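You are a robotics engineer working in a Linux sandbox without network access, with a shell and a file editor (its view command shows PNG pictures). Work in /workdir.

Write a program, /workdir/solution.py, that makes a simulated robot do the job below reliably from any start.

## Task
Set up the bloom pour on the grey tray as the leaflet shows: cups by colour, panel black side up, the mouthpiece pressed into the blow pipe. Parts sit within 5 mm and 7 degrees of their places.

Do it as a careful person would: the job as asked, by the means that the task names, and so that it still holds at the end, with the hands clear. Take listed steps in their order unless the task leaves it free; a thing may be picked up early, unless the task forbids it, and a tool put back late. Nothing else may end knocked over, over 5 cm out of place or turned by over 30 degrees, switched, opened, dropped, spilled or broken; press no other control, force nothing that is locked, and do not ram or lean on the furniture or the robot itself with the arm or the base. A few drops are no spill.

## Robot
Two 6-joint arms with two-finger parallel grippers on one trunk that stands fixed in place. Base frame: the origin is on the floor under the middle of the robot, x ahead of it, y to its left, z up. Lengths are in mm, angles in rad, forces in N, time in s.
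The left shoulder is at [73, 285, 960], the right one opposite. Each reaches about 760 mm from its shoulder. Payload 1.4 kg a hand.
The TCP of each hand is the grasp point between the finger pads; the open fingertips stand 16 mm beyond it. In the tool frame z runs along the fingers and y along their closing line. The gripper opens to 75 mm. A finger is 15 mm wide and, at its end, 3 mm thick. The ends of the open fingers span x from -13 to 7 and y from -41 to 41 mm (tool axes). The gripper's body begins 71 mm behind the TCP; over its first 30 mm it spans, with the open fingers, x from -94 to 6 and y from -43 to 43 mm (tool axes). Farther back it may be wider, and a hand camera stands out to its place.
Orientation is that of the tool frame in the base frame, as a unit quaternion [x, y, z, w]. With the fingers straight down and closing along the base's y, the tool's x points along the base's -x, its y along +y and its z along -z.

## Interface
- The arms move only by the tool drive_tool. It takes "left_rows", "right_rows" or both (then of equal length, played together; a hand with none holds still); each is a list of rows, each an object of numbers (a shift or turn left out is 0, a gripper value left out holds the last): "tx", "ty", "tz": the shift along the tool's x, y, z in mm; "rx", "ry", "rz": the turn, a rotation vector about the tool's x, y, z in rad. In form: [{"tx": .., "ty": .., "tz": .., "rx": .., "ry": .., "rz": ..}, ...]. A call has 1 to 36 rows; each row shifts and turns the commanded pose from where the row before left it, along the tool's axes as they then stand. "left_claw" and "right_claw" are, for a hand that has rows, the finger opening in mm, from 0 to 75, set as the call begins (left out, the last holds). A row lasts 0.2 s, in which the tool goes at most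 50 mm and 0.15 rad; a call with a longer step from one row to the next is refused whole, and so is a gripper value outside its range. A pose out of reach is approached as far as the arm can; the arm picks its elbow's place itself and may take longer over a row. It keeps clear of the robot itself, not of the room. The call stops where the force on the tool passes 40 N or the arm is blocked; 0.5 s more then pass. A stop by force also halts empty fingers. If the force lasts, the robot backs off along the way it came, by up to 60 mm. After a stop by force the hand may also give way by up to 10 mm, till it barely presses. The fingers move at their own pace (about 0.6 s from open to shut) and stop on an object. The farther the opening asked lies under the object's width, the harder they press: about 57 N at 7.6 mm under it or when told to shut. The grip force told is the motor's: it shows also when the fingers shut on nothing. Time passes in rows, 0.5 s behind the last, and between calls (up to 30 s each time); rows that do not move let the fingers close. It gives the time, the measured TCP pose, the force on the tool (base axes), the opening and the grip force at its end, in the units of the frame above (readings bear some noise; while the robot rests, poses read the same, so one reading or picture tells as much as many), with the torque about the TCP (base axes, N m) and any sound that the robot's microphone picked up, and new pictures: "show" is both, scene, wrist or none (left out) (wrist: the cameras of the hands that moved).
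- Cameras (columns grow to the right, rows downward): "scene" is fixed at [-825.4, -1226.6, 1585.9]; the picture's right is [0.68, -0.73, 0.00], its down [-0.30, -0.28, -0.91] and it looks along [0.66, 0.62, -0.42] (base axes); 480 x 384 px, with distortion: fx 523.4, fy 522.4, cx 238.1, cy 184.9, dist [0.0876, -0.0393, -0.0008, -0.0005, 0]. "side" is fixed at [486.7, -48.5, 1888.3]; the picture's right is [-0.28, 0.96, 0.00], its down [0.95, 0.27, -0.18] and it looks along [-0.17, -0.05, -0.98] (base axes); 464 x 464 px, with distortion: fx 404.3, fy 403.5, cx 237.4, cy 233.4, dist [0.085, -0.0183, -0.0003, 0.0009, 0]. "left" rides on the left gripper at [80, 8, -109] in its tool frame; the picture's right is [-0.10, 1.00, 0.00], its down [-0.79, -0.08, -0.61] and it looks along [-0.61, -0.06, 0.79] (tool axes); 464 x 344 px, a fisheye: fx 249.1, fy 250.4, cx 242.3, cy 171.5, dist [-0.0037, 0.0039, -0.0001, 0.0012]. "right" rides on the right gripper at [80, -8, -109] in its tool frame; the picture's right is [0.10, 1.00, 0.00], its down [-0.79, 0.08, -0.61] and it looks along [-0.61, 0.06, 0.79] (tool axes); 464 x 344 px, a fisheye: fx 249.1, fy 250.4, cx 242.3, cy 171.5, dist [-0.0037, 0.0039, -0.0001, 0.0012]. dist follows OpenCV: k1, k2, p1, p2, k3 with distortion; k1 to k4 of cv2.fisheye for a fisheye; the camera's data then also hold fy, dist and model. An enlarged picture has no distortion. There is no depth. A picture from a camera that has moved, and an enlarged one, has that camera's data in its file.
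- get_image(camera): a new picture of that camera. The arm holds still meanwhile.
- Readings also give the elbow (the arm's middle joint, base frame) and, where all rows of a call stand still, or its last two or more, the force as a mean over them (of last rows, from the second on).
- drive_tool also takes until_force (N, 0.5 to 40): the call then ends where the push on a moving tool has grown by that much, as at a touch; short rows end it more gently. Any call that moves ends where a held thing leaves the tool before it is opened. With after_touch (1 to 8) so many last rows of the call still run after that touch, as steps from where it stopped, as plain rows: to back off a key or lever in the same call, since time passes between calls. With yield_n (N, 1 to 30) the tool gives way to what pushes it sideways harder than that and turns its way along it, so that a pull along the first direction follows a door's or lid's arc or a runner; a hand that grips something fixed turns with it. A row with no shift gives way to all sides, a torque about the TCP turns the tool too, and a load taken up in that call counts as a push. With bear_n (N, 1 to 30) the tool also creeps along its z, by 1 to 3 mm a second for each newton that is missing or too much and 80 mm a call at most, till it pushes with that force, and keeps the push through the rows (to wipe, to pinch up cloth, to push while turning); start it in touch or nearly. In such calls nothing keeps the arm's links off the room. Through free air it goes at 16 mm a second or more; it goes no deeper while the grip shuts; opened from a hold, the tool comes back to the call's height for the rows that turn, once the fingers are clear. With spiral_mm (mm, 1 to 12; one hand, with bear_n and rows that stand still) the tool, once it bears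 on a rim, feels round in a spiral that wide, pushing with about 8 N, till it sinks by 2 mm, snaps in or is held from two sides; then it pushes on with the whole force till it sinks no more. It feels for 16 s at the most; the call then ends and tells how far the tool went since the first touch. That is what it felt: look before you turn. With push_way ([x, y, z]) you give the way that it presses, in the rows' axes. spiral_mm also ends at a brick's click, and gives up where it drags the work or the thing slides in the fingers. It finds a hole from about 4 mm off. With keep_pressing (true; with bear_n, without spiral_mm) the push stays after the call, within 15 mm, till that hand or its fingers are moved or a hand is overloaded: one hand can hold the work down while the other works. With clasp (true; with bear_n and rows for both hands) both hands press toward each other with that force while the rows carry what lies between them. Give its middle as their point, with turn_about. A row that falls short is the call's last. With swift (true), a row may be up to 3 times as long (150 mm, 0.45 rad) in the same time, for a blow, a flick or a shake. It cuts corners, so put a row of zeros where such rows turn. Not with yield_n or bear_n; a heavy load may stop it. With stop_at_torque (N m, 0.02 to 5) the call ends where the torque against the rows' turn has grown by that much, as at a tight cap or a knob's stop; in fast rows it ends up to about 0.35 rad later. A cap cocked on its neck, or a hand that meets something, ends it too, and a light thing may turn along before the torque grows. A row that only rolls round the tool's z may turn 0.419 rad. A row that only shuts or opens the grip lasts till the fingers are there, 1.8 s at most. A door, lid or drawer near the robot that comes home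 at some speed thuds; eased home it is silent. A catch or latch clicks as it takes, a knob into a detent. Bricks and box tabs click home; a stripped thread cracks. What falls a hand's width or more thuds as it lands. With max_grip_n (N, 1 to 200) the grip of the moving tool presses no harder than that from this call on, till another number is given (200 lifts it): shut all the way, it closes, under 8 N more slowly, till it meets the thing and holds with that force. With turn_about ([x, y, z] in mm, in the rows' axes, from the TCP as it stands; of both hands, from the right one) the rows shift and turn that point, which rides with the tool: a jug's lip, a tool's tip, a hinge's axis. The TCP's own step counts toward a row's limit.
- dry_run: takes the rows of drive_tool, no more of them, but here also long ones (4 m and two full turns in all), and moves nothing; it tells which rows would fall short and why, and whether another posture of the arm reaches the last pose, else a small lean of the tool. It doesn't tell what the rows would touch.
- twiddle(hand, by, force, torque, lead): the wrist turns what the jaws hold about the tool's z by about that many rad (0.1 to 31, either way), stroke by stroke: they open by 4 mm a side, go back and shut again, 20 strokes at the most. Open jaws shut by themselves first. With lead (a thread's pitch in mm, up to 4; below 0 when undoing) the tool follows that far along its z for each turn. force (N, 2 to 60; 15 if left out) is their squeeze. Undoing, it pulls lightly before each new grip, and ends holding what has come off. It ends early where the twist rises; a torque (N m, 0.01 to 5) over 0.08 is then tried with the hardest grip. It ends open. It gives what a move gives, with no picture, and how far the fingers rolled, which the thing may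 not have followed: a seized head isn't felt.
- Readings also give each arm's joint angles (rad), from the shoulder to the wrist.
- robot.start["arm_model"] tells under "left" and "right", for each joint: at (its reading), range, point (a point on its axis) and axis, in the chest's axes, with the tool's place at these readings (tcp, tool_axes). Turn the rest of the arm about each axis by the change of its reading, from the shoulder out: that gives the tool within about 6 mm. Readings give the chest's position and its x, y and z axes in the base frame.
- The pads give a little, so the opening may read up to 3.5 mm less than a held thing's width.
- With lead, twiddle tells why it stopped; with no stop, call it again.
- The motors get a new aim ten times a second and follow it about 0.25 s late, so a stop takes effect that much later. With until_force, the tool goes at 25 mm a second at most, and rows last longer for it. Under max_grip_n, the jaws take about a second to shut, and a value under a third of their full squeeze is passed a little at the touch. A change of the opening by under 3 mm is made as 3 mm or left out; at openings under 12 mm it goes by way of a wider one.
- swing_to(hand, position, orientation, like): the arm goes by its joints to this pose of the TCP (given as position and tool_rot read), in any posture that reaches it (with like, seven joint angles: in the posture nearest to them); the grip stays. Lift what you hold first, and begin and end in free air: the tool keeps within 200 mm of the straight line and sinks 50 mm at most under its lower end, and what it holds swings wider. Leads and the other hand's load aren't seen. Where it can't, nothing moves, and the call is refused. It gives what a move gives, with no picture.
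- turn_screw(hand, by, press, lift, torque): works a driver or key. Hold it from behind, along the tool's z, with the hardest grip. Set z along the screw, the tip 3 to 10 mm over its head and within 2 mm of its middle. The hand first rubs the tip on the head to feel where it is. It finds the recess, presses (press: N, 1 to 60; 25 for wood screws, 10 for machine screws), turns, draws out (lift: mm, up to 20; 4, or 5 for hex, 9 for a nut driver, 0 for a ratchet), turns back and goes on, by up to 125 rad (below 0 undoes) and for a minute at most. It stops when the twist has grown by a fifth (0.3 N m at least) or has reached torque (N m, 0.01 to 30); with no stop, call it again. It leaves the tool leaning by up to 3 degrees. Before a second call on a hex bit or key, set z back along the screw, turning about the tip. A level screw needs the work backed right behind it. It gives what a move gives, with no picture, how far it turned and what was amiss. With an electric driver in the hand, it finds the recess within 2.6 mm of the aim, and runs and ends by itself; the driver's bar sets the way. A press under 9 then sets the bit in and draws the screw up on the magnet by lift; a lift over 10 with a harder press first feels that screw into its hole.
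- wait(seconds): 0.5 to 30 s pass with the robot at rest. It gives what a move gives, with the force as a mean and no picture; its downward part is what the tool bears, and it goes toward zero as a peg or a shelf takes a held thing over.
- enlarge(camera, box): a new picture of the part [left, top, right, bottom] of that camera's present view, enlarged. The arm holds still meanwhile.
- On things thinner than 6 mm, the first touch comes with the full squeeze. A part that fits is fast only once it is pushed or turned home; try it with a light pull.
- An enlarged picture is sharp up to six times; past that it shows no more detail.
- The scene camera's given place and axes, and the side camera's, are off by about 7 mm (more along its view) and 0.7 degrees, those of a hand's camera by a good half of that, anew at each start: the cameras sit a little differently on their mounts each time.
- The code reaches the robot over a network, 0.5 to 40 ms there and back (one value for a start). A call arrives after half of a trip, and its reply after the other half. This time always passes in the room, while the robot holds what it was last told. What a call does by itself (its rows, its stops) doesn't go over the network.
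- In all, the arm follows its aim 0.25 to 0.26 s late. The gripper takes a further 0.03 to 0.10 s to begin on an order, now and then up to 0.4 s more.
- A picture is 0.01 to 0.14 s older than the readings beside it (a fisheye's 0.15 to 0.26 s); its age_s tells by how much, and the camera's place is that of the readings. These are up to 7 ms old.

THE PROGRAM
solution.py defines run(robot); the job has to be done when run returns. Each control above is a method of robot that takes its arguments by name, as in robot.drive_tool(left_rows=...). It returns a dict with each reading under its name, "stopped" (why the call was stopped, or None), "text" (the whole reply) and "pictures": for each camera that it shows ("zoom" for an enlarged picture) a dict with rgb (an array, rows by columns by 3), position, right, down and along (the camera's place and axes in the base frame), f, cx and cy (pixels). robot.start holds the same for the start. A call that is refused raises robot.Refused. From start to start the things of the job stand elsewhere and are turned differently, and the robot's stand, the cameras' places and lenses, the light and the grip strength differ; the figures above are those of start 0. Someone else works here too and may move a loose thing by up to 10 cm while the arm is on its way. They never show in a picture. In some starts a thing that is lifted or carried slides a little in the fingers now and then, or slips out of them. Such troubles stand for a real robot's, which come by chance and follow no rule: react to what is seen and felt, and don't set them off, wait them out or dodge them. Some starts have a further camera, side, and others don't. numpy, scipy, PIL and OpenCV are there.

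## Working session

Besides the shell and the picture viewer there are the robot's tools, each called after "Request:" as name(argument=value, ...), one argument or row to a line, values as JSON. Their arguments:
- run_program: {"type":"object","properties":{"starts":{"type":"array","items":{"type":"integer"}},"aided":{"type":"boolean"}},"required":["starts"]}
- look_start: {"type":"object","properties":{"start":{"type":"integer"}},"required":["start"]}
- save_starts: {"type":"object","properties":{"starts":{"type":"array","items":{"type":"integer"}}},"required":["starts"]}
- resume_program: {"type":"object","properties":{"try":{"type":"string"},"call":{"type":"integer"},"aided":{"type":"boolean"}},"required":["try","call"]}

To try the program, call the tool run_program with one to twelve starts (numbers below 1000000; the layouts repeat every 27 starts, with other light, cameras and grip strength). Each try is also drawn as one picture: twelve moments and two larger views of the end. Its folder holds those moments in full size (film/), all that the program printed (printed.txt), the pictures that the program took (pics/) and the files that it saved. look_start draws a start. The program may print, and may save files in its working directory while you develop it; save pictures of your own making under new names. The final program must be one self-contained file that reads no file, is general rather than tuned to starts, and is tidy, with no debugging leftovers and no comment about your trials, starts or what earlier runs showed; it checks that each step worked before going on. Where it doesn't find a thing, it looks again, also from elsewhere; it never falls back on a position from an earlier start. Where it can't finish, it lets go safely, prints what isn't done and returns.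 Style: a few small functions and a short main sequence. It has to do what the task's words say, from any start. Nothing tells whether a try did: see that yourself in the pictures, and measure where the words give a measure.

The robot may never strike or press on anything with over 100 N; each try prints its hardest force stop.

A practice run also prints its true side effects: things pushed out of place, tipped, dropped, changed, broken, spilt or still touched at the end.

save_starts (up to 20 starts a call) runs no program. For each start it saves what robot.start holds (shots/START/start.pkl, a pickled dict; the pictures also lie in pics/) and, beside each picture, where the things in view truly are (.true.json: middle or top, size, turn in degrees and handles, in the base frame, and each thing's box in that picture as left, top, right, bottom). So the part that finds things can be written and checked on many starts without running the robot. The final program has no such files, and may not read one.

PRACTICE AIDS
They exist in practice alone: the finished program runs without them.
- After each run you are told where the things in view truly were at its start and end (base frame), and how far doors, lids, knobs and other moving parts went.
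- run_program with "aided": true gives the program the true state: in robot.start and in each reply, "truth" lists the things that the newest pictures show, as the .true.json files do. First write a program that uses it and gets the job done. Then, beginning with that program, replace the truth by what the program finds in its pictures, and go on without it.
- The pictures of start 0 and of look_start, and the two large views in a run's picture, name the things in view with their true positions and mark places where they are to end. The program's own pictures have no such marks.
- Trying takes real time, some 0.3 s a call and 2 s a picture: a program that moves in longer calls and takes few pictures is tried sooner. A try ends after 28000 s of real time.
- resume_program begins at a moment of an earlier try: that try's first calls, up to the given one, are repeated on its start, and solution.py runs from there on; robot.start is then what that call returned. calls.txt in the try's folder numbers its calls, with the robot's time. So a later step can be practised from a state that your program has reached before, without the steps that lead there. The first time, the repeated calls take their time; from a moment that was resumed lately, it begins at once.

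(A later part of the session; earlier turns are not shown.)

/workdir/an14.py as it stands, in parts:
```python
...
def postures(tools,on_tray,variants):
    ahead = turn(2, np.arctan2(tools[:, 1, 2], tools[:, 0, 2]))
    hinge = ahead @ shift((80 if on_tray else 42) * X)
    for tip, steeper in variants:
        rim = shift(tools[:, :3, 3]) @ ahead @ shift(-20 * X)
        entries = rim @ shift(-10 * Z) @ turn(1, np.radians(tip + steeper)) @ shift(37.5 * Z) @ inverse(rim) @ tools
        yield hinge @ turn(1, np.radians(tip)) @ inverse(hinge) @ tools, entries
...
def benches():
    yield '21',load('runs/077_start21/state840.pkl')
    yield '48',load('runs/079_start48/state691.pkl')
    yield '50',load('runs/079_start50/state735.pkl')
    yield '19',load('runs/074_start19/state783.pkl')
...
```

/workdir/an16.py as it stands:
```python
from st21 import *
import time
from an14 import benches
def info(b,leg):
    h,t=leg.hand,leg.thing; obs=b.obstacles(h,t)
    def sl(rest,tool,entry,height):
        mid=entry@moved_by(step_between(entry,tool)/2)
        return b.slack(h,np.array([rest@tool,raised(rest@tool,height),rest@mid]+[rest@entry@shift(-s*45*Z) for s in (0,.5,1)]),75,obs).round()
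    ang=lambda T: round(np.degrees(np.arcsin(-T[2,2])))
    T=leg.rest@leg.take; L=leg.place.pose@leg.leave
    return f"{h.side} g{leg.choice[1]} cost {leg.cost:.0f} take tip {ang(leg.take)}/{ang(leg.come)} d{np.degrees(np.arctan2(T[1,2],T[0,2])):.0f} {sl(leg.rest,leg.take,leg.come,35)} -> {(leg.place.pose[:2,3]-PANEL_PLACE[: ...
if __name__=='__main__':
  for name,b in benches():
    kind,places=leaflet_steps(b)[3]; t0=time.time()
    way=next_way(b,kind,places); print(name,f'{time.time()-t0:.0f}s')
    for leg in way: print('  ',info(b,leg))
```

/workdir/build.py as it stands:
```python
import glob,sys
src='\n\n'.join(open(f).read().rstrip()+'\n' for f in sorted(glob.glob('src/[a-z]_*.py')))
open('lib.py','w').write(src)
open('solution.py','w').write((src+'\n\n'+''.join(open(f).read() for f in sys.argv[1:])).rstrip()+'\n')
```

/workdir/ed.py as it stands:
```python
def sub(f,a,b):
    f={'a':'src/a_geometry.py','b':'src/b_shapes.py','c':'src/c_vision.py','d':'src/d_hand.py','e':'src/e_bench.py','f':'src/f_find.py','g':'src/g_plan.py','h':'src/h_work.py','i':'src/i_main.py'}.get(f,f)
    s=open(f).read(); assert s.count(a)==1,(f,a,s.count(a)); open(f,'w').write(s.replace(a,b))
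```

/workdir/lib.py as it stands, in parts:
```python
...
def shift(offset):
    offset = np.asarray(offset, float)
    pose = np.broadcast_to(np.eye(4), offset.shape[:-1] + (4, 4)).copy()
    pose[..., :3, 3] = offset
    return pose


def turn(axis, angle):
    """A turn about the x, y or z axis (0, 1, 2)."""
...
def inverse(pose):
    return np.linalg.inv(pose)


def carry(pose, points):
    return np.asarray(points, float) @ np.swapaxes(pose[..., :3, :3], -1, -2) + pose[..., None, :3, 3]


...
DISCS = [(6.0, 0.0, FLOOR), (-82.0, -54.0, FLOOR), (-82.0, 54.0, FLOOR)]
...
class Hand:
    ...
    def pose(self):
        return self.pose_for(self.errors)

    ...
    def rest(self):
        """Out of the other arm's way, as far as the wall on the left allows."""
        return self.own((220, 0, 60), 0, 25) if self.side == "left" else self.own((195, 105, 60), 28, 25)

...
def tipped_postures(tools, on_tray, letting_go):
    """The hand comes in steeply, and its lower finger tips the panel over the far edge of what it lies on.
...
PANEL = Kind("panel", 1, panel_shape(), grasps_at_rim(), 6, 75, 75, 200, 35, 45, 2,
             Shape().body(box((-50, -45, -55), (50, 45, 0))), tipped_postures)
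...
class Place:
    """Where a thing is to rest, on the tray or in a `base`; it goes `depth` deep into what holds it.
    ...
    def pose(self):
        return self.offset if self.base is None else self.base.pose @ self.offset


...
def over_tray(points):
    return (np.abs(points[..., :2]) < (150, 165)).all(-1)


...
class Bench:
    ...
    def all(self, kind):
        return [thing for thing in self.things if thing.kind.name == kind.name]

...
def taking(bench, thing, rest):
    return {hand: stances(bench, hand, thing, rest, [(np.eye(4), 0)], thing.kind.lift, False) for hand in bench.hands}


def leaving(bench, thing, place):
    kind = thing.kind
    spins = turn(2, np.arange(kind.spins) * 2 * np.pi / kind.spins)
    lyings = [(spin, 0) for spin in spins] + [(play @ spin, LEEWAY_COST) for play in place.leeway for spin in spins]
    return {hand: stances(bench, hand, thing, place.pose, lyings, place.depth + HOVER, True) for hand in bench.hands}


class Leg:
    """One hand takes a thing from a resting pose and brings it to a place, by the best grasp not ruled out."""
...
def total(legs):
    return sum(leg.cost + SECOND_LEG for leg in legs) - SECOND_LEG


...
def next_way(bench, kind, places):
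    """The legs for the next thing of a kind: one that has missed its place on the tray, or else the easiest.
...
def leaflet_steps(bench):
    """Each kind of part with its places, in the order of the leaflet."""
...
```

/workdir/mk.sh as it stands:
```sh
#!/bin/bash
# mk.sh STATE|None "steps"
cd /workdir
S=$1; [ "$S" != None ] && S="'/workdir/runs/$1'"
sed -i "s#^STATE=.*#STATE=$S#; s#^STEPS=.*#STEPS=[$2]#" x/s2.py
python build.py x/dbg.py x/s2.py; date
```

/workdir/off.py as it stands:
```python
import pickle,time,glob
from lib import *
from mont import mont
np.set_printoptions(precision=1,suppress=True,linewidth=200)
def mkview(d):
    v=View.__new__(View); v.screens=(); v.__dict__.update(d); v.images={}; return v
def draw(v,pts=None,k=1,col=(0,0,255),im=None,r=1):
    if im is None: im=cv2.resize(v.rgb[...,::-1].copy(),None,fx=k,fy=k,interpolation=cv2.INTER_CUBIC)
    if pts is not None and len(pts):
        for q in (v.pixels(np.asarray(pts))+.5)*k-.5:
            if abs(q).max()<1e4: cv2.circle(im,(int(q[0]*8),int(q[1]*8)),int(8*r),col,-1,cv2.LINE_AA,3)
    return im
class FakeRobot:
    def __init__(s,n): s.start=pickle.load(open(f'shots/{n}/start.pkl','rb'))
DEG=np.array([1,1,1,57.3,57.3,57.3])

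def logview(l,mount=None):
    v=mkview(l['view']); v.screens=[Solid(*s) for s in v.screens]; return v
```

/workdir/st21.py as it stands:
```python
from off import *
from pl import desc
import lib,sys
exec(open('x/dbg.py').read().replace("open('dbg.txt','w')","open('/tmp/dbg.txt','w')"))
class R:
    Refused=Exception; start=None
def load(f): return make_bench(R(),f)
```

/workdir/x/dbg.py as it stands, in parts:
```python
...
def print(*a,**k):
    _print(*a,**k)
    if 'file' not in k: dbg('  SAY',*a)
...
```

```bash
cd /workdir; cat an14.py | head -30; cat > an26.py <<'E'
import sys
from st21 import *
import lib
from an14 import benches
from an16 import info
import time
def stops2(bench,thing,place):
    spots=((0,0,0),(25,0,0),(0,20,0),(-10,20,0),(-10,30,0),(0,30,0),(-15,15,0))
    return [Place(place.pose@shift(s)@turn(2,yaw)) for s in spots for yaw in (-0.3,-0.15,0,0.15,0.3)]
k=int(sys.argv[1])
for i,(name,b) in enumerate(benches()):
    if i%4!=k: continue
    kind,places=leaflet_steps(b)[3]; place=places[0]; thing=b.all(PANEL)[0]
    t0=time.time()
    st=taking(b,thing,thing.pose); en=leaving(b,thing,place)
    out=[name+' single '+info(b,Leg(thing,thing.pose,place,st,en))]
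    ways=[[Leg(thing,thing.pose,s,st,leaving(b,thing,s)),Leg(thing,s.pose,place,taking(b,thing,s.pose),en)] for s in stops2(b,thing,place)]
    ways.sort(key=total)
    for w in ways[:4]:
        out.append(f'  total {total(w):.0f}')
        out+=['    '+info(b,l) for l in w]
    print('\n'.join(out),f'{time.time()-t0:.0f}s')
E
for k in 0 1 2 3; do (OMP_NUM_THREADS=1 timeout 150 python an26.py $k > /tmp/a26_$k.txt 2>&1 &) ; done; sleep 1; while pgrep -f an26.py >/dev/null; do sleep 2; done; cat /tmp/a26_*.txt
```

```text
from st21 import *
import lib
from mc import fresh
def postures(tools,on_tray,variants):
    ahead = turn(2, np.arctan2(tools[:, 1, 2], tools[:, 0, 2]))
    hinge = ahead @ shift((80 if on_tray else 42) * X)
    for tip, steeper in variants:
        rim = shift(tools[:, :3, 3]) @ ahead @ shift(-20 * X)
        entries = rim @ shift(-10 * Z) @ turn(1, np.radians(tip + steeper)) @ shift(37.5 * Z) @ inverse(rim) @ tools
        yield hinge @ turn(1, np.radians(tip)) @ inverse(hinge) @ tools, entries
def slacks(b,h,t,rest,variants,height):
    obs=b.obstacles(h,t); out=[]
    for tools,entries in postures(PANEL.tools,over_tray(rest[:3,3]),variants):
        mid=entries@moved_by(step_between(entries,tools)/2)
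        P=[rest@tools,raised(rest@tools,height),rest@mid]+[rest@entries@shift(-s*45*Z) for s in (1,.5,0)]
        s=np.full(len(tools),16.)
        for p in P:
            k=s>-2; s[k]=np.minimum(s[k],b.slack(h,p[k],75,obs))
        out.append(s)
    return np.array(out)
def benches():
    yield '21',load('runs/077_start21/state840.pkl')
    yield '48',load('runs/079_start48/state691.pkl')
    yield '50',load('runs/079_start50/state735.pkl')
    yield '19',load('runs/074_start19/state783.pkl')
if __name__=='__main__':
  V=[(tip,st) for tip in (12,15,18,21,24) for st in (4,11,18,25,32)]
  for name,b in benches():
    t=b.all(PANEL)[0]
    for h in b.hands:
21 single right g177 cost 64 take tip 18/36 d113 [15. 16. 14.  8. 16. 10.] -> [0. 0.] yaw 0.0 tip 21/32 d111 [16. 16. 15.  5. 11. 12.]
  total 55
    right g241 cost 28 take tip 21/46 d108 [14. 16. 16. 14. 16. 16.] -> [-10.  30.] yaw -0.1 tip 15/26 d100 [11. 16.  8.  6.  7. 13.]
    left g29 cost 21 take tip 8/12 d-82 [16. 16. 15. 16. 16. 13.] -> [0. 0.] yaw 0.0 tip 15/26 d-73 [16. 16. 16. 12. 15.  9.]
  total 57
    right g241 cost 30 take tip 21/46 d108 [14. 16. 16. 14. 16. 16.] -> [ 0. 30.] yaw -0.1 tip 15/26 d100 [11. 16.  8.  6.  4. 12.]
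    left g43 cost 21 take tip 8/12 d-85 [11. 11. 14. 16. 13. 11.] -> [0. 0.] yaw 0.0 tip 12/22 d-79 [16. 16. 14. 12. 16. 12.]
  total 58
    right g241 cost 31 take tip 21/46 d108 [14. 16. 16. 14. 16. 16.] -> [-10.  20.] yaw -0.1 tip 15/26 d100 [ 9. 16.  5.  4.  7. 13.]
    left g43 cost 21 take tip 8/12 d-85 [13. 13. 15. 16. 15. 12.] -> [0. 0.] yaw 0.0 tip 12/22 d-79 [16. 16. 14. 12. 16. 12.]
  total 60
    right g239 cost 34 take tip 21/46 d98 [13. 16. 16. 15. 16. 11.] -> [ 0. 20.] yaw 0.0 tip 15/26 d98 [ 5. 16.  4.  3.  3. 12.]
    left g41 cost 20 take tip 8/12 d-86 [12. 12. 14. 16. 14. 12.] -> [0. 0.] yaw 0.0 tip 8/12 d-86 [ 7.  9.  6.  5. 16. 13.] 51s
48 single right g177 cost 65 take tip 18/36 d113 [16. 16. 14.  7. 15. 10.] -> [0. 0.] yaw 0.0 tip 21/32 d111 [16. 16. 15.  5. 11. 12.]
  total 53
    right g241 cost 27 take tip 21/39 d108 [13. 16. 15. 16. 16. 12.] -> [-10.  30.] yaw -0.1 tip 15/26 d100 [12. 16.  9.  7.  8. 13.]
    left g41 cost 20 take tip 15/19 d-95 [15. 15. 16. 15. 16. 16.] -> [0. 0.] yaw 0.0 tip 8/12 d-86 [ 8.  9.  7.  5. 16. 13.]
  total 55
    right g231 cost 28 take tip 21/46 d110 [16. 16. 16. 16. 16. 16.] -> [ 0. 30.] yaw -0.1 tip 15/26 d102 [10. 16.  7.  5.  8. 13.]
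    left g41 cost 21 take tip 15/19 d-95 [15. 15. 14. 12. 16. 16.] -> [0. 0.] yaw 0.0 tip 8/12 d-86 [ 8.  9.  7.  5. 16. 13.]
  total 56
    right g241 cost 29 take tip 21/39 d108 [13. 16. 15. 16. 16. 12.] -> [-10.  20.] yaw -0.1 tip 15/26 d100 [10. 16.  6.  5.  8. 13.]
    left g43 cost 21 take tip 8/12 d-85 [13. 13. 14. 15. 14. 12.] -> [0. 0.] yaw 0.0 tip 12/22 d-79 [16. 16. 14. 12. 16. 12.]
  total 58
    right g229 cost 31 take tip 21/46 d100 [10. 16. 16. 16. 16.  7.] -> [-10.  30.] yaw 0.0 tip 15/26 d100 [14. 16.  8.  5.  8. 13.]
    left g41 cost 20 take tip 8/12 d-86 [10. 10. 13. 15. 12. 10.] -> [0. 0.] yaw 0.0 tip 8/12 d-86 [ 8.  9.  7.  5. 16. 13.] 50s
50 single right g201 cost 41 take tip 21/39 d86 [ 3. 16.  3.  3.  2.  8.] -> [0. 0.] yaw 0.0 tip 8/12 d84 [ 5.  9.  4.  4. 16. 16.]
  total 59
    right g241 cost 28 take tip 21/39 d108 [13. 16. 14. 16. 16. 11.] -> [-10.  30.] yaw -0.1 tip 15/26 d100 [11. 16.  8.  6.  7. 13.]
    left g41 cost 25 take tip 15/19 d-95 [16. 16. 15. 13. 16. 16.] -> [0. 0.] yaw 0.0 tip 8/12 d-86 [ 6.  7.  4.  3. 11. 10.]
  total 61
    right g231 cost 30 take tip 21/46 d110 [16. 16. 16. 13. 16. 15.] -> [ 0. 30.] yaw -0.1 tip 15/26 d102 [ 9. 16.  6.  4.  7. 13.]
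    left g41 cost 25 take tip 8/12 d-95 [ 7.  7. 10. 10. 13. 13.] -> [0. 0.] yaw 0.0 tip 8/12 d-86 [ 6.  7.  4.  3. 11. 10.]
  total 64
    right g218 cost 34 take tip 21/46 d103 [ 9. 16. 15. 16. 15.  5.] -> [ 0. 30.] yaw 0.0 tip 15/26 d103 [ 8. 16.  7.  4.  7.  7.]
    left g41 cost 24 take tip 8/12 d-86 [11. 11. 11. 12. 11. 10.] -> [0. 0.] yaw 0.0 tip 8/12 d-86 [ 6.  7.  4.  3. 11. 10.]
  total 65
    right g239 cost 34 take tip 21/46 d98 [13. 16. 16. 16. 16. 13.] -> [ 0. 20.] yaw 0.0 tip 15/26 d98 [ 5. 15.  4.  4.  3. 12.]
    left g41 cost 24 take tip 8/12 d-86 [11. 12. 11. 12. 11. 10.] -> [0. 0.] yaw 0.0 tip 8/12 d-86 [ 6.  7.  4.  3. 11. 10.] 50s
19 single right g191 cost 73 take tip 21/32 d110 [10. 16.  7.  4.  9.  4.] -> [0. 0.] yaw 0.0 tip 21/32 d110 [16. 16. 16.  2. 12. 16.]
  total 52
    right g241 cost 29 take tip 18/36 d108 [ 7. 16. 13. 10. 15. 10.] -> [-10.  30.] yaw -0.1 tip 15/26 d100 [13. 16. 10.  7.  7. 14.]
    left g43 cost 17 take tip 15/19 d-85 [16. 16. 16. 16. 16. 16.] -> [0. 0.] yaw 0.0 tip 8/12 d-76 [11. 13. 10. 10. 16. 13.]
  total 52
    right g231 cost 26 take tip 21/39 d110 [16. 16. 16. 11. 15. 10.] -> [-10.  30.] yaw 0.0 tip 15/26 d110 [ 9. 16.  8.  7.  8. 13.]
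    left g43 cost 20 take tip 15/26 d-76 [14. 16. 15. 16. 11. 10.] -> [0. 0.] yaw 0.0 tip 8/12 d-76 [11. 13. 10. 10. 16. 13.]
  total 53
    right g231 cost 29 take tip 21/39 d110 [16. 16. 16. 11. 15. 10.] -> [ 0. 30.] yaw -0.1 tip 15/26 d102 [11. 16.  6.  5.  8. 14.]
    left g43 cost 17 take tip 15/19 d-85 [16. 16. 16. 16. 16. 16.] -> [0. 0.] yaw 0.0 tip 8/12 d-76 [11. 13. 10. 10. 16. 13.]
  total 55
    right g241 cost 31 take tip 18/36 d108 [ 7. 16. 13. 10. 15. 10.] -> [-10.  20.] yaw -0.1 tip 15/26 d100 [11. 16.  6.  5.  7. 14.]
    left g43 cost 17 take tip 15/19 d-85 [16. 16. 16. 16. 16. 16.] -> [0. 0.] yaw 0.0 tip 8/12 d-76 [11. 13. 10. 10. 16. 13.] 52s
```

```bash
cd /workdir; cp -r src bak/src_0048; cat > e1.py <<'E'
from ed import sub
sub('e','''def tipped_postures(tools, on_tray, letting_go):''','''def tipped_postures(tools, rest, letting_go):''')
sub('e','''    ahead = turn(2, np.arctan2(tools[:, 1, 2], tools[:, 0, 2]))
    hinge = ahead @ shift((80 if on_tray else 42) * X)
''','''    ahead, on_tray = turn(2, np.arctan2(tools[:, 1, 2], tools[:, 0, 2])), over_tray(rest[:3, 3])
    farthest_pot = (ahead[:, :3, 0] @ carry(inverse(rest), DISCS).T).max(1, keepdims=True)
    hinge = ahead @ shift((np.clip(farthest_pot + 26, 80, 104) if on_tray else 42) * X)
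''')
sub('g','kind.postures(kind.tools, over_tray(rest[:3, 3]), letting_go)','kind.postures(kind.tools, rest @ lying, letting_go)')
sub('g','''        spots = ((0, 0, 0), (25, 0, 0), (0, 20, 0), (-10, 20, 0))
        return [Place(place.pose @ shift(spot) @ turn(2, yaw)) for spot in spots for yaw in (-0.3, 0.0, 0.3)]''',
'''        spots = ((0, 0, 0), (25, 0, 0), (0, 20, 0), (-10, 30, 0))
        return [Place(place.pose @ shift(spot) @ turn(2, yaw)) for spot in spots for yaw in (-0.3, -0.15, 0.0, 0.3)]''')
E
python e1.py; python build.py; cat > an27.py <<'E'
import sys,time
from st21 import *
from an14 import benches
from an16 import info
k=int(sys.argv[1])
for i,(name,b) in enumerate(benches()):
    if i%4!=k: continue
    kind,places=leaflet_steps(b)[3]; t0=time.time()
    way=next_way(b,kind,places); print(name,f'{time.time()-t0:.0f}s')
    for leg in way: print('  ',info(b,leg))
E
for k in 0 1 2 3; do (OMP_NUM_THREADS=1 timeout 150 python an27.py $k > /tmp/a26_$k.txt 2>&1 &) ; done; sleep 1; while pgrep -f an27.py >/dev/null; do sleep 2; done; cat /tmp/a26_*.txt
```

```text
21 30s
   right g241 cost 28 take tip 21/46 d108 [14. 16. 16. 14. 16. 16.] -> [-10.  30.] yaw -0.1 tip 15/26 d100 [11. 16.  8.  6.  7. 13.]
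   left g29 cost 21 take tip 8/12 d-82 [16. 16. 16. 16. 16. 13.] -> [0. 0.] yaw 0.0 tip 15/26 d-73 [16. 16. 16. 12. 15.  9.]
48 30s
   right g241 cost 27 take tip 21/39 d108 [13. 16. 15. 16. 16. 12.] -> [-10.  30.] yaw -0.1 tip 15/26 d100 [12. 16.  9.  7.  8. 13.]
   left g41 cost 20 take tip 15/19 d-95 [15. 15. 16. 15. 16. 16.] -> [0. 0.] yaw 0.0 tip 8/12 d-86 [ 8.  9.  7.  5. 16. 13.]
50 30s
   right g201 cost 41 take tip 21/39 d86 [ 3. 16.  3.  3.  2.  8.] -> [0. 0.] yaw 0.0 tip 8/12 d84 [ 5.  9.  4.  4. 16. 16.]
19 30s
   right g241 cost 29 take tip 18/36 d108 [ 7. 16. 13. 10. 15. 10.] -> [-10.  30.] yaw -0.1 tip 15/26 d100 [13. 16. 10.  7.  7. 14.]
   left g43 cost 17 take tip 15/19 d-85 [16. 16. 16. 16. 16. 16.] -> [0. 0.] yaw 0.0 tip 8/12 d-76 [11. 13. 10. 10. 16. 13.]
```

```bash
cd /workdir; ./mk.sh None ""
```

```text
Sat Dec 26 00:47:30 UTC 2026
```

Request:
run_program(
  starts=[11,12,17,25],
)

```text
start 11: the program ran to its end; ended at 1642 s after 1551 calls; force stops 0; side effects: none; picture: runs/081_start11/film.png
truly, at the start (base frame, mm): stand pot middle [422.0, 237.0, 759.0], turned -158.0 degrees; stand pot middle [442.0, 362.0, 759.0], turned 180.0 degrees; primed oval panel middle [267.0, 302.0, 787.0], turned -90.0 degrees; mixing stick middle [483.0, -195.0, 794.0], turned 0.0 degrees; lidded black paint cup middle [292.0, -308.0, 754.0], turned -90.0 degrees; lidded white paint cup middle [217.0, -388.0, 754.0], turned -90.0 degrees; stand pot middle [387.0, -300.0, 759.0], turned -80.0 degrees; lidded pink paint cup middle [217.0, -308.0, 754.0], turned -90.0 degrees; mixing stick middle [483.0, -318.0, 794.0], turned 0.0 degrees; mixing stick middle [483.0, -236.0, 794.0], turned 0.0 degrees; lidded yellow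 paint cup middle [227.0, -210.0, 754.0], turned 174.0 degrees; mixing stick middle [483.0, -359.0, 794.0], turned 0.0 degrees; lidded purple paint cup middle [292.0, -228.0, 754.0], turned -90.0 degrees; activator bottle middle [292.0, -388.0, 771.0], turned -90.0 degrees; short blow pipe middle [377.0, -395.0, 802.0], turned 180.0 degrees; mixing stick middle [483.0, -277.0, 794.0], turned 0.0 degrees
truly, at the end (base frame, mm): stand pot middle [347.0, -3.0, 764.0], turned 157.0 degrees; stand pot middle [259.0, 49.0, 764.0], turned 135.0 degrees; primed oval panel middle [292.0, -3.0, 797.0], turned -90.0 degrees; mixing stick middle [452.0, -128.0, 803.0], turned 89.0 degrees; lidded black paint cup middle [453.0, 123.0, 759.0], turned -90.0 degrees; lidded white paint cup middle [453.0, 60.0, 759.0], turned -90.0 degrees; stand pot middle [259.0, -56.0, 764.0], turned -127.0 degrees; lidded pink paint cup middle [454.0, -67.0, 759.0], turned -90.0 degrees; mixing stick middle [452.0, 63.0, 803.0], turned 90.0 degrees; mixing stick middle [453.0, -64.0, 803.0], turned 90.0 degrees; lidded yellow paint cup middle [453.0, -130.0, 759.0], turned -91.0 degrees; mixing stick middle [454.0, -2.0, 803.0], turned 91.0 degrees; lidded purple paint cup middle [454.0, -4.0, 759.0], turned -90.0 degrees; activator bottle middle [378.0, 125.0, 776.0], turned -179.0 degrees; short blow pipe middle [377.0, -135.0, 807.0], turned -173.0 degrees; mixing stick middle [453.0, 126.0, 803.0], turned 90.0 degrees
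The bloom pour is set up.
real 2150 cpu 192 rss 393

start 12: the program ran to its end; ended at 1773 s after 1658 calls; force stops 0; side effects: none; picture: runs/081_start12/film.png
truly, at the start (base frame, mm): stand pot middle [484.0, 242.0, 759.0], turned -105.0 degrees; stand pot middle [416.0, 375.0, 759.0], turned 84.0 degrees; primed oval panel middle [267.0, 302.0, 787.0], turned -90.0 degrees; mixing stick middle [483.0, -195.0, 794.0], turned 0.0 degrees; lidded black paint cup middle [292.0, -308.0, 754.0], turned -90.0 degrees; lidded white paint cup middle [217.0, -388.0, 754.0], turned -90.0 degrees; stand pot middle [387.0, -300.0, 759.0], turned -80.0 degrees; lidded pink paint cup middle [217.0, -308.0, 754.0], turned -90.0 degrees; mixing stick middle [483.0, -318.0, 794.0], turned 0.0 degrees; mixing stick middle [483.0, -236.0, 794.0], turned 0.0 degrees; lidded yellow paint cup middle [215.0, -210.0, 754.0], turned 173.0 degrees; mixing stick middle [483.0, -359.0, 794.0], turned 0.0 degrees; lidded purple paint cup middle [292.0, -228.0, 754.0], turned -90.0 degrees; activator bottle middle [294.0, -411.0, 771.0], turned -117.0 degrees; short blow pipe middle [377.0, -395.0, 802.0], turned 180.0 degrees; mixing stick middle [483.0, -277.0, 794.0], turned 0.0 degrees
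truly, at the end (base frame, mm): stand pot middle [349.0, -4.0, 764.0], turned -150.0 degrees; stand pot middle [260.0, 49.0, 764.0], turned -99.0 degrees; primed oval panel middle [292.0, -3.0, 797.0], turned -90.0 degrees; mixing stick middle [452.0, -63.0, 803.0], turned 91.0 degrees; lidded black paint cup middle [455.0, 124.0, 759.0], turned -90.0 degrees; lidded white paint cup middle [454.0, 61.0, 759.0], turned -89.0 degrees; stand pot middle [259.0, -56.0, 764.0], turned -125.0 degrees; lidded pink paint cup middle [453.0, -67.0, 759.0], turned -89.0 degrees; mixing stick middle [455.0, -1.0, 803.0], turned 90.0 degrees; mixing stick middle [454.0, -127.0, 803.0], turned 90.0 degrees; lidded yellow paint cup middle [454.0, -130.0, 759.0], turned -90.0 degrees; mixing stick middle [455.0, 64.0, 803.0], turned 91.0 degrees; lidded purple paint cup middle [454.0, -4.0, 759.0], turned -90.0 degrees; activator bottle middle [378.0, 126.0, 776.0], turned -75.0 degrees; short blow pipe middle [378.0, -135.0, 807.0], turned -180.0 degrees; mixing stick middle [456.0, 126.0, 803.0], turned 90.0 degrees
The bloom pour is set up.
real 2289 cpu 219 rss 427

start 17: the program ran to its end; ended at 927 s after 647 calls; force stops 0; side effects: bs pot1 broken; picture: runs/081_start17/film.png
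truly, at the start (base frame, mm): stand pot middle [492.0, 287.0, 759.0], turned -130.0 degrees; stand pot middle [492.0, 412.0, 759.0], turned 180.0 degrees; primed oval panel middle [317.0, 352.0, 787.0], turned -90.0 degrees; mixing stick middle [533.0, -145.0, 794.0], turned 0.0 degrees; lidded black paint cup middle [342.0, -258.0, 754.0], turned -90.0 degrees; lidded white paint cup middle [267.0, -338.0, 754.0], turned -90.0 degrees; stand pot middle [437.0, -250.0, 759.0], turned -80.0 degrees; lidded pink paint cup middle [267.0, -258.0, 754.0], turned -90.0 degrees; mixing stick middle [533.0, -268.0, 794.0], turned 0.0 degrees; mixing stick middle [533.0, -186.0, 794.0], turned 0.0 degrees; lidded yellow paint cup middle [267.0, -178.0, 754.0], turned -90.0 degrees; mixing stick middle [533.0, -309.0, 794.0], turned 0.0 degrees; lidded purple paint cup middle [342.0, -178.0, 754.0], turned -90.0 degrees; activator bottle middle [377.0, -366.0, 771.0], turned 77.0 degrees; short blow pipe middle [427.0, -345.0, 802.0], turned 180.0 degrees; mixing stick middle [533.0, -227.0, 794.0], turned 0.0 degrees
truly, at the end (base frame, mm): stand pot middle [405.0, 257.0, 765.0], turned -112.0 degrees; stand pot middle [492.0, 412.0, 759.0], turned 180.0 degrees; primed oval panel middle [317.0, 352.0, 787.0], turned -90.0 degrees; mixing stick middle [533.0, -145.0, 794.0], turned 0.0 degrees; lidded black paint cup middle [504.0, 173.0, 759.0], turned -91.0 degrees; lidded white paint cup middle [505.0, 111.0, 759.0], turned -90.0 degrees; stand pot middle [437.0, -250.0, 759.0], turned -80.0 degrees; lidded pink paint cup middle [504.0, -17.0, 759.0], turned 90.0 degrees; mixing stick middle [533.0, -268.0, 794.0], turned 0.0 degrees; mixing stick middle [533.0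, -186.0, 794.0], turned 0.0 degrees; lidded yellow paint cup middle [505.0, -79.0, 759.0], turned 90.0 degrees; mixing stick middle [533.0, -309.0, 794.0], turned 0.0 degrees; lidded purple paint cup middle [505.0, 46.0, 759.0], turned -90.0 degrees; activator bottle middle [428.0, 175.0, 776.0], turned 115.0 degrees; short blow pipe middle [427.0, -345.0, 802.0], turned 180.0 degrees; mixing stick middle [533.0, -227.0, 794.0], turned 0.0 degrees
the left arm was stopped: held up in a narrow place
things have been moved near the pot
things have been moved near the pot
things have been moved near the pot
things have been moved near the pot
things have been moved near the pot
things have been moved near the pot
things have been moved near the pot
things have been moved near the pot
things have been moved near the pot
things have been moved near the pot
things have been moved near the pot
things have been moved near the pot
Giving up: not every pot sits in its place
Not done: pot, panel, stick, pipe, mouthpiece
real 1200 cpu 221 rss 339

start 25: the program ran to its end; ended at 1520 s after 1452 calls; force stops 0; side effects: none; picture: runs/081_start25/film.png
truly, at the start (base frame, mm): stand pot middle [492.0, 287.0, 759.0], turned -130.0 degrees; stand pot middle [492.0, 412.0, 759.0], turned 180.0 degrees; primed oval panel middle [317.0, 352.0, 787.0], turned -90.0 degrees; mixing stick middle [533.0, -145.0, 794.0], turned 0.0 degrees; lidded black paint cup middle [342.0, -258.0, 754.0], turned -90.0 degrees; lidded white paint cup middle [267.0, -338.0, 754.0], turned -90.0 degrees; stand pot middle [437.0, -250.0, 759.0], turned -80.0 degrees; lidded pink paint cup middle [267.0, -258.0, 754.0], turned -90.0 degrees; mixing stick middle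 [533.0, -268.0, 794.0], turned 0.0 degrees; mixing stick middle [533.0, -186.0, 794.0], turned 0.0 degrees; lidded yellow paint cup middle [267.0, -178.0, 754.0], turned -90.0 degrees; mixing stick middle [533.0, -309.0, 794.0], turned 0.0 degrees; lidded purple paint cup middle [342.0, -178.0, 754.0], turned -90.0 degrees; activator bottle middle [342.0, -338.0, 771.0], turned -90.0 degrees; short blow pipe middle [427.0, -345.0, 802.0], turned 180.0 degrees; mixing stick middle [533.0, -227.0, 794.0], turned 0.0 degrees
truly, at the end (base frame, mm): stand pot middle [399.0, 46.0, 764.0], turned -81.0 degrees; stand pot middle [310.0, 101.0, 764.0], turned 135.0 degrees; primed oval panel middle [344.0, 49.0, 797.0], turned -90.0 degrees; mixing stick middle [504.0, 171.0, 803.0], turned -90.0 degrees; lidded black paint cup middle [504.0, 174.0, 759.0], turned -90.0 degrees; lidded white paint cup middle [504.0, 109.0, 759.0], turned -91.0 degrees; stand pot middle [310.0, -7.0, 764.0], turned -121.0 degrees; lidded pink paint cup middle [504.0, -16.0, 759.0], turned -91.0 degrees; mixing stick middle [504.0, -14.0, 803.0], turned 90.0 degrees; mixing stick middle [505.0, 48.0, 803.0], turned 90.0 degrees; lidded yellow paint cup middle [504.0, -80.0, 759.0], turned -90.0 degrees; mixing stick middle [504.0, -77.0, 803.0], turned 90.0 degrees; lidded purple paint cup middle [504.0, 46.0, 759.0], turned -91.0 degrees; activator bottle middle [428.0, 174.0, 776.0], turned 44.0 degrees; short blow pipe middle [428.0, -84.0, 807.0], turned -90.0 degrees; mixing stick middle [503.0, 111.0, 803.0], turned 90.0 degrees
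The bloom pour is set up.
real 1974 cpu 160 rss 404
```

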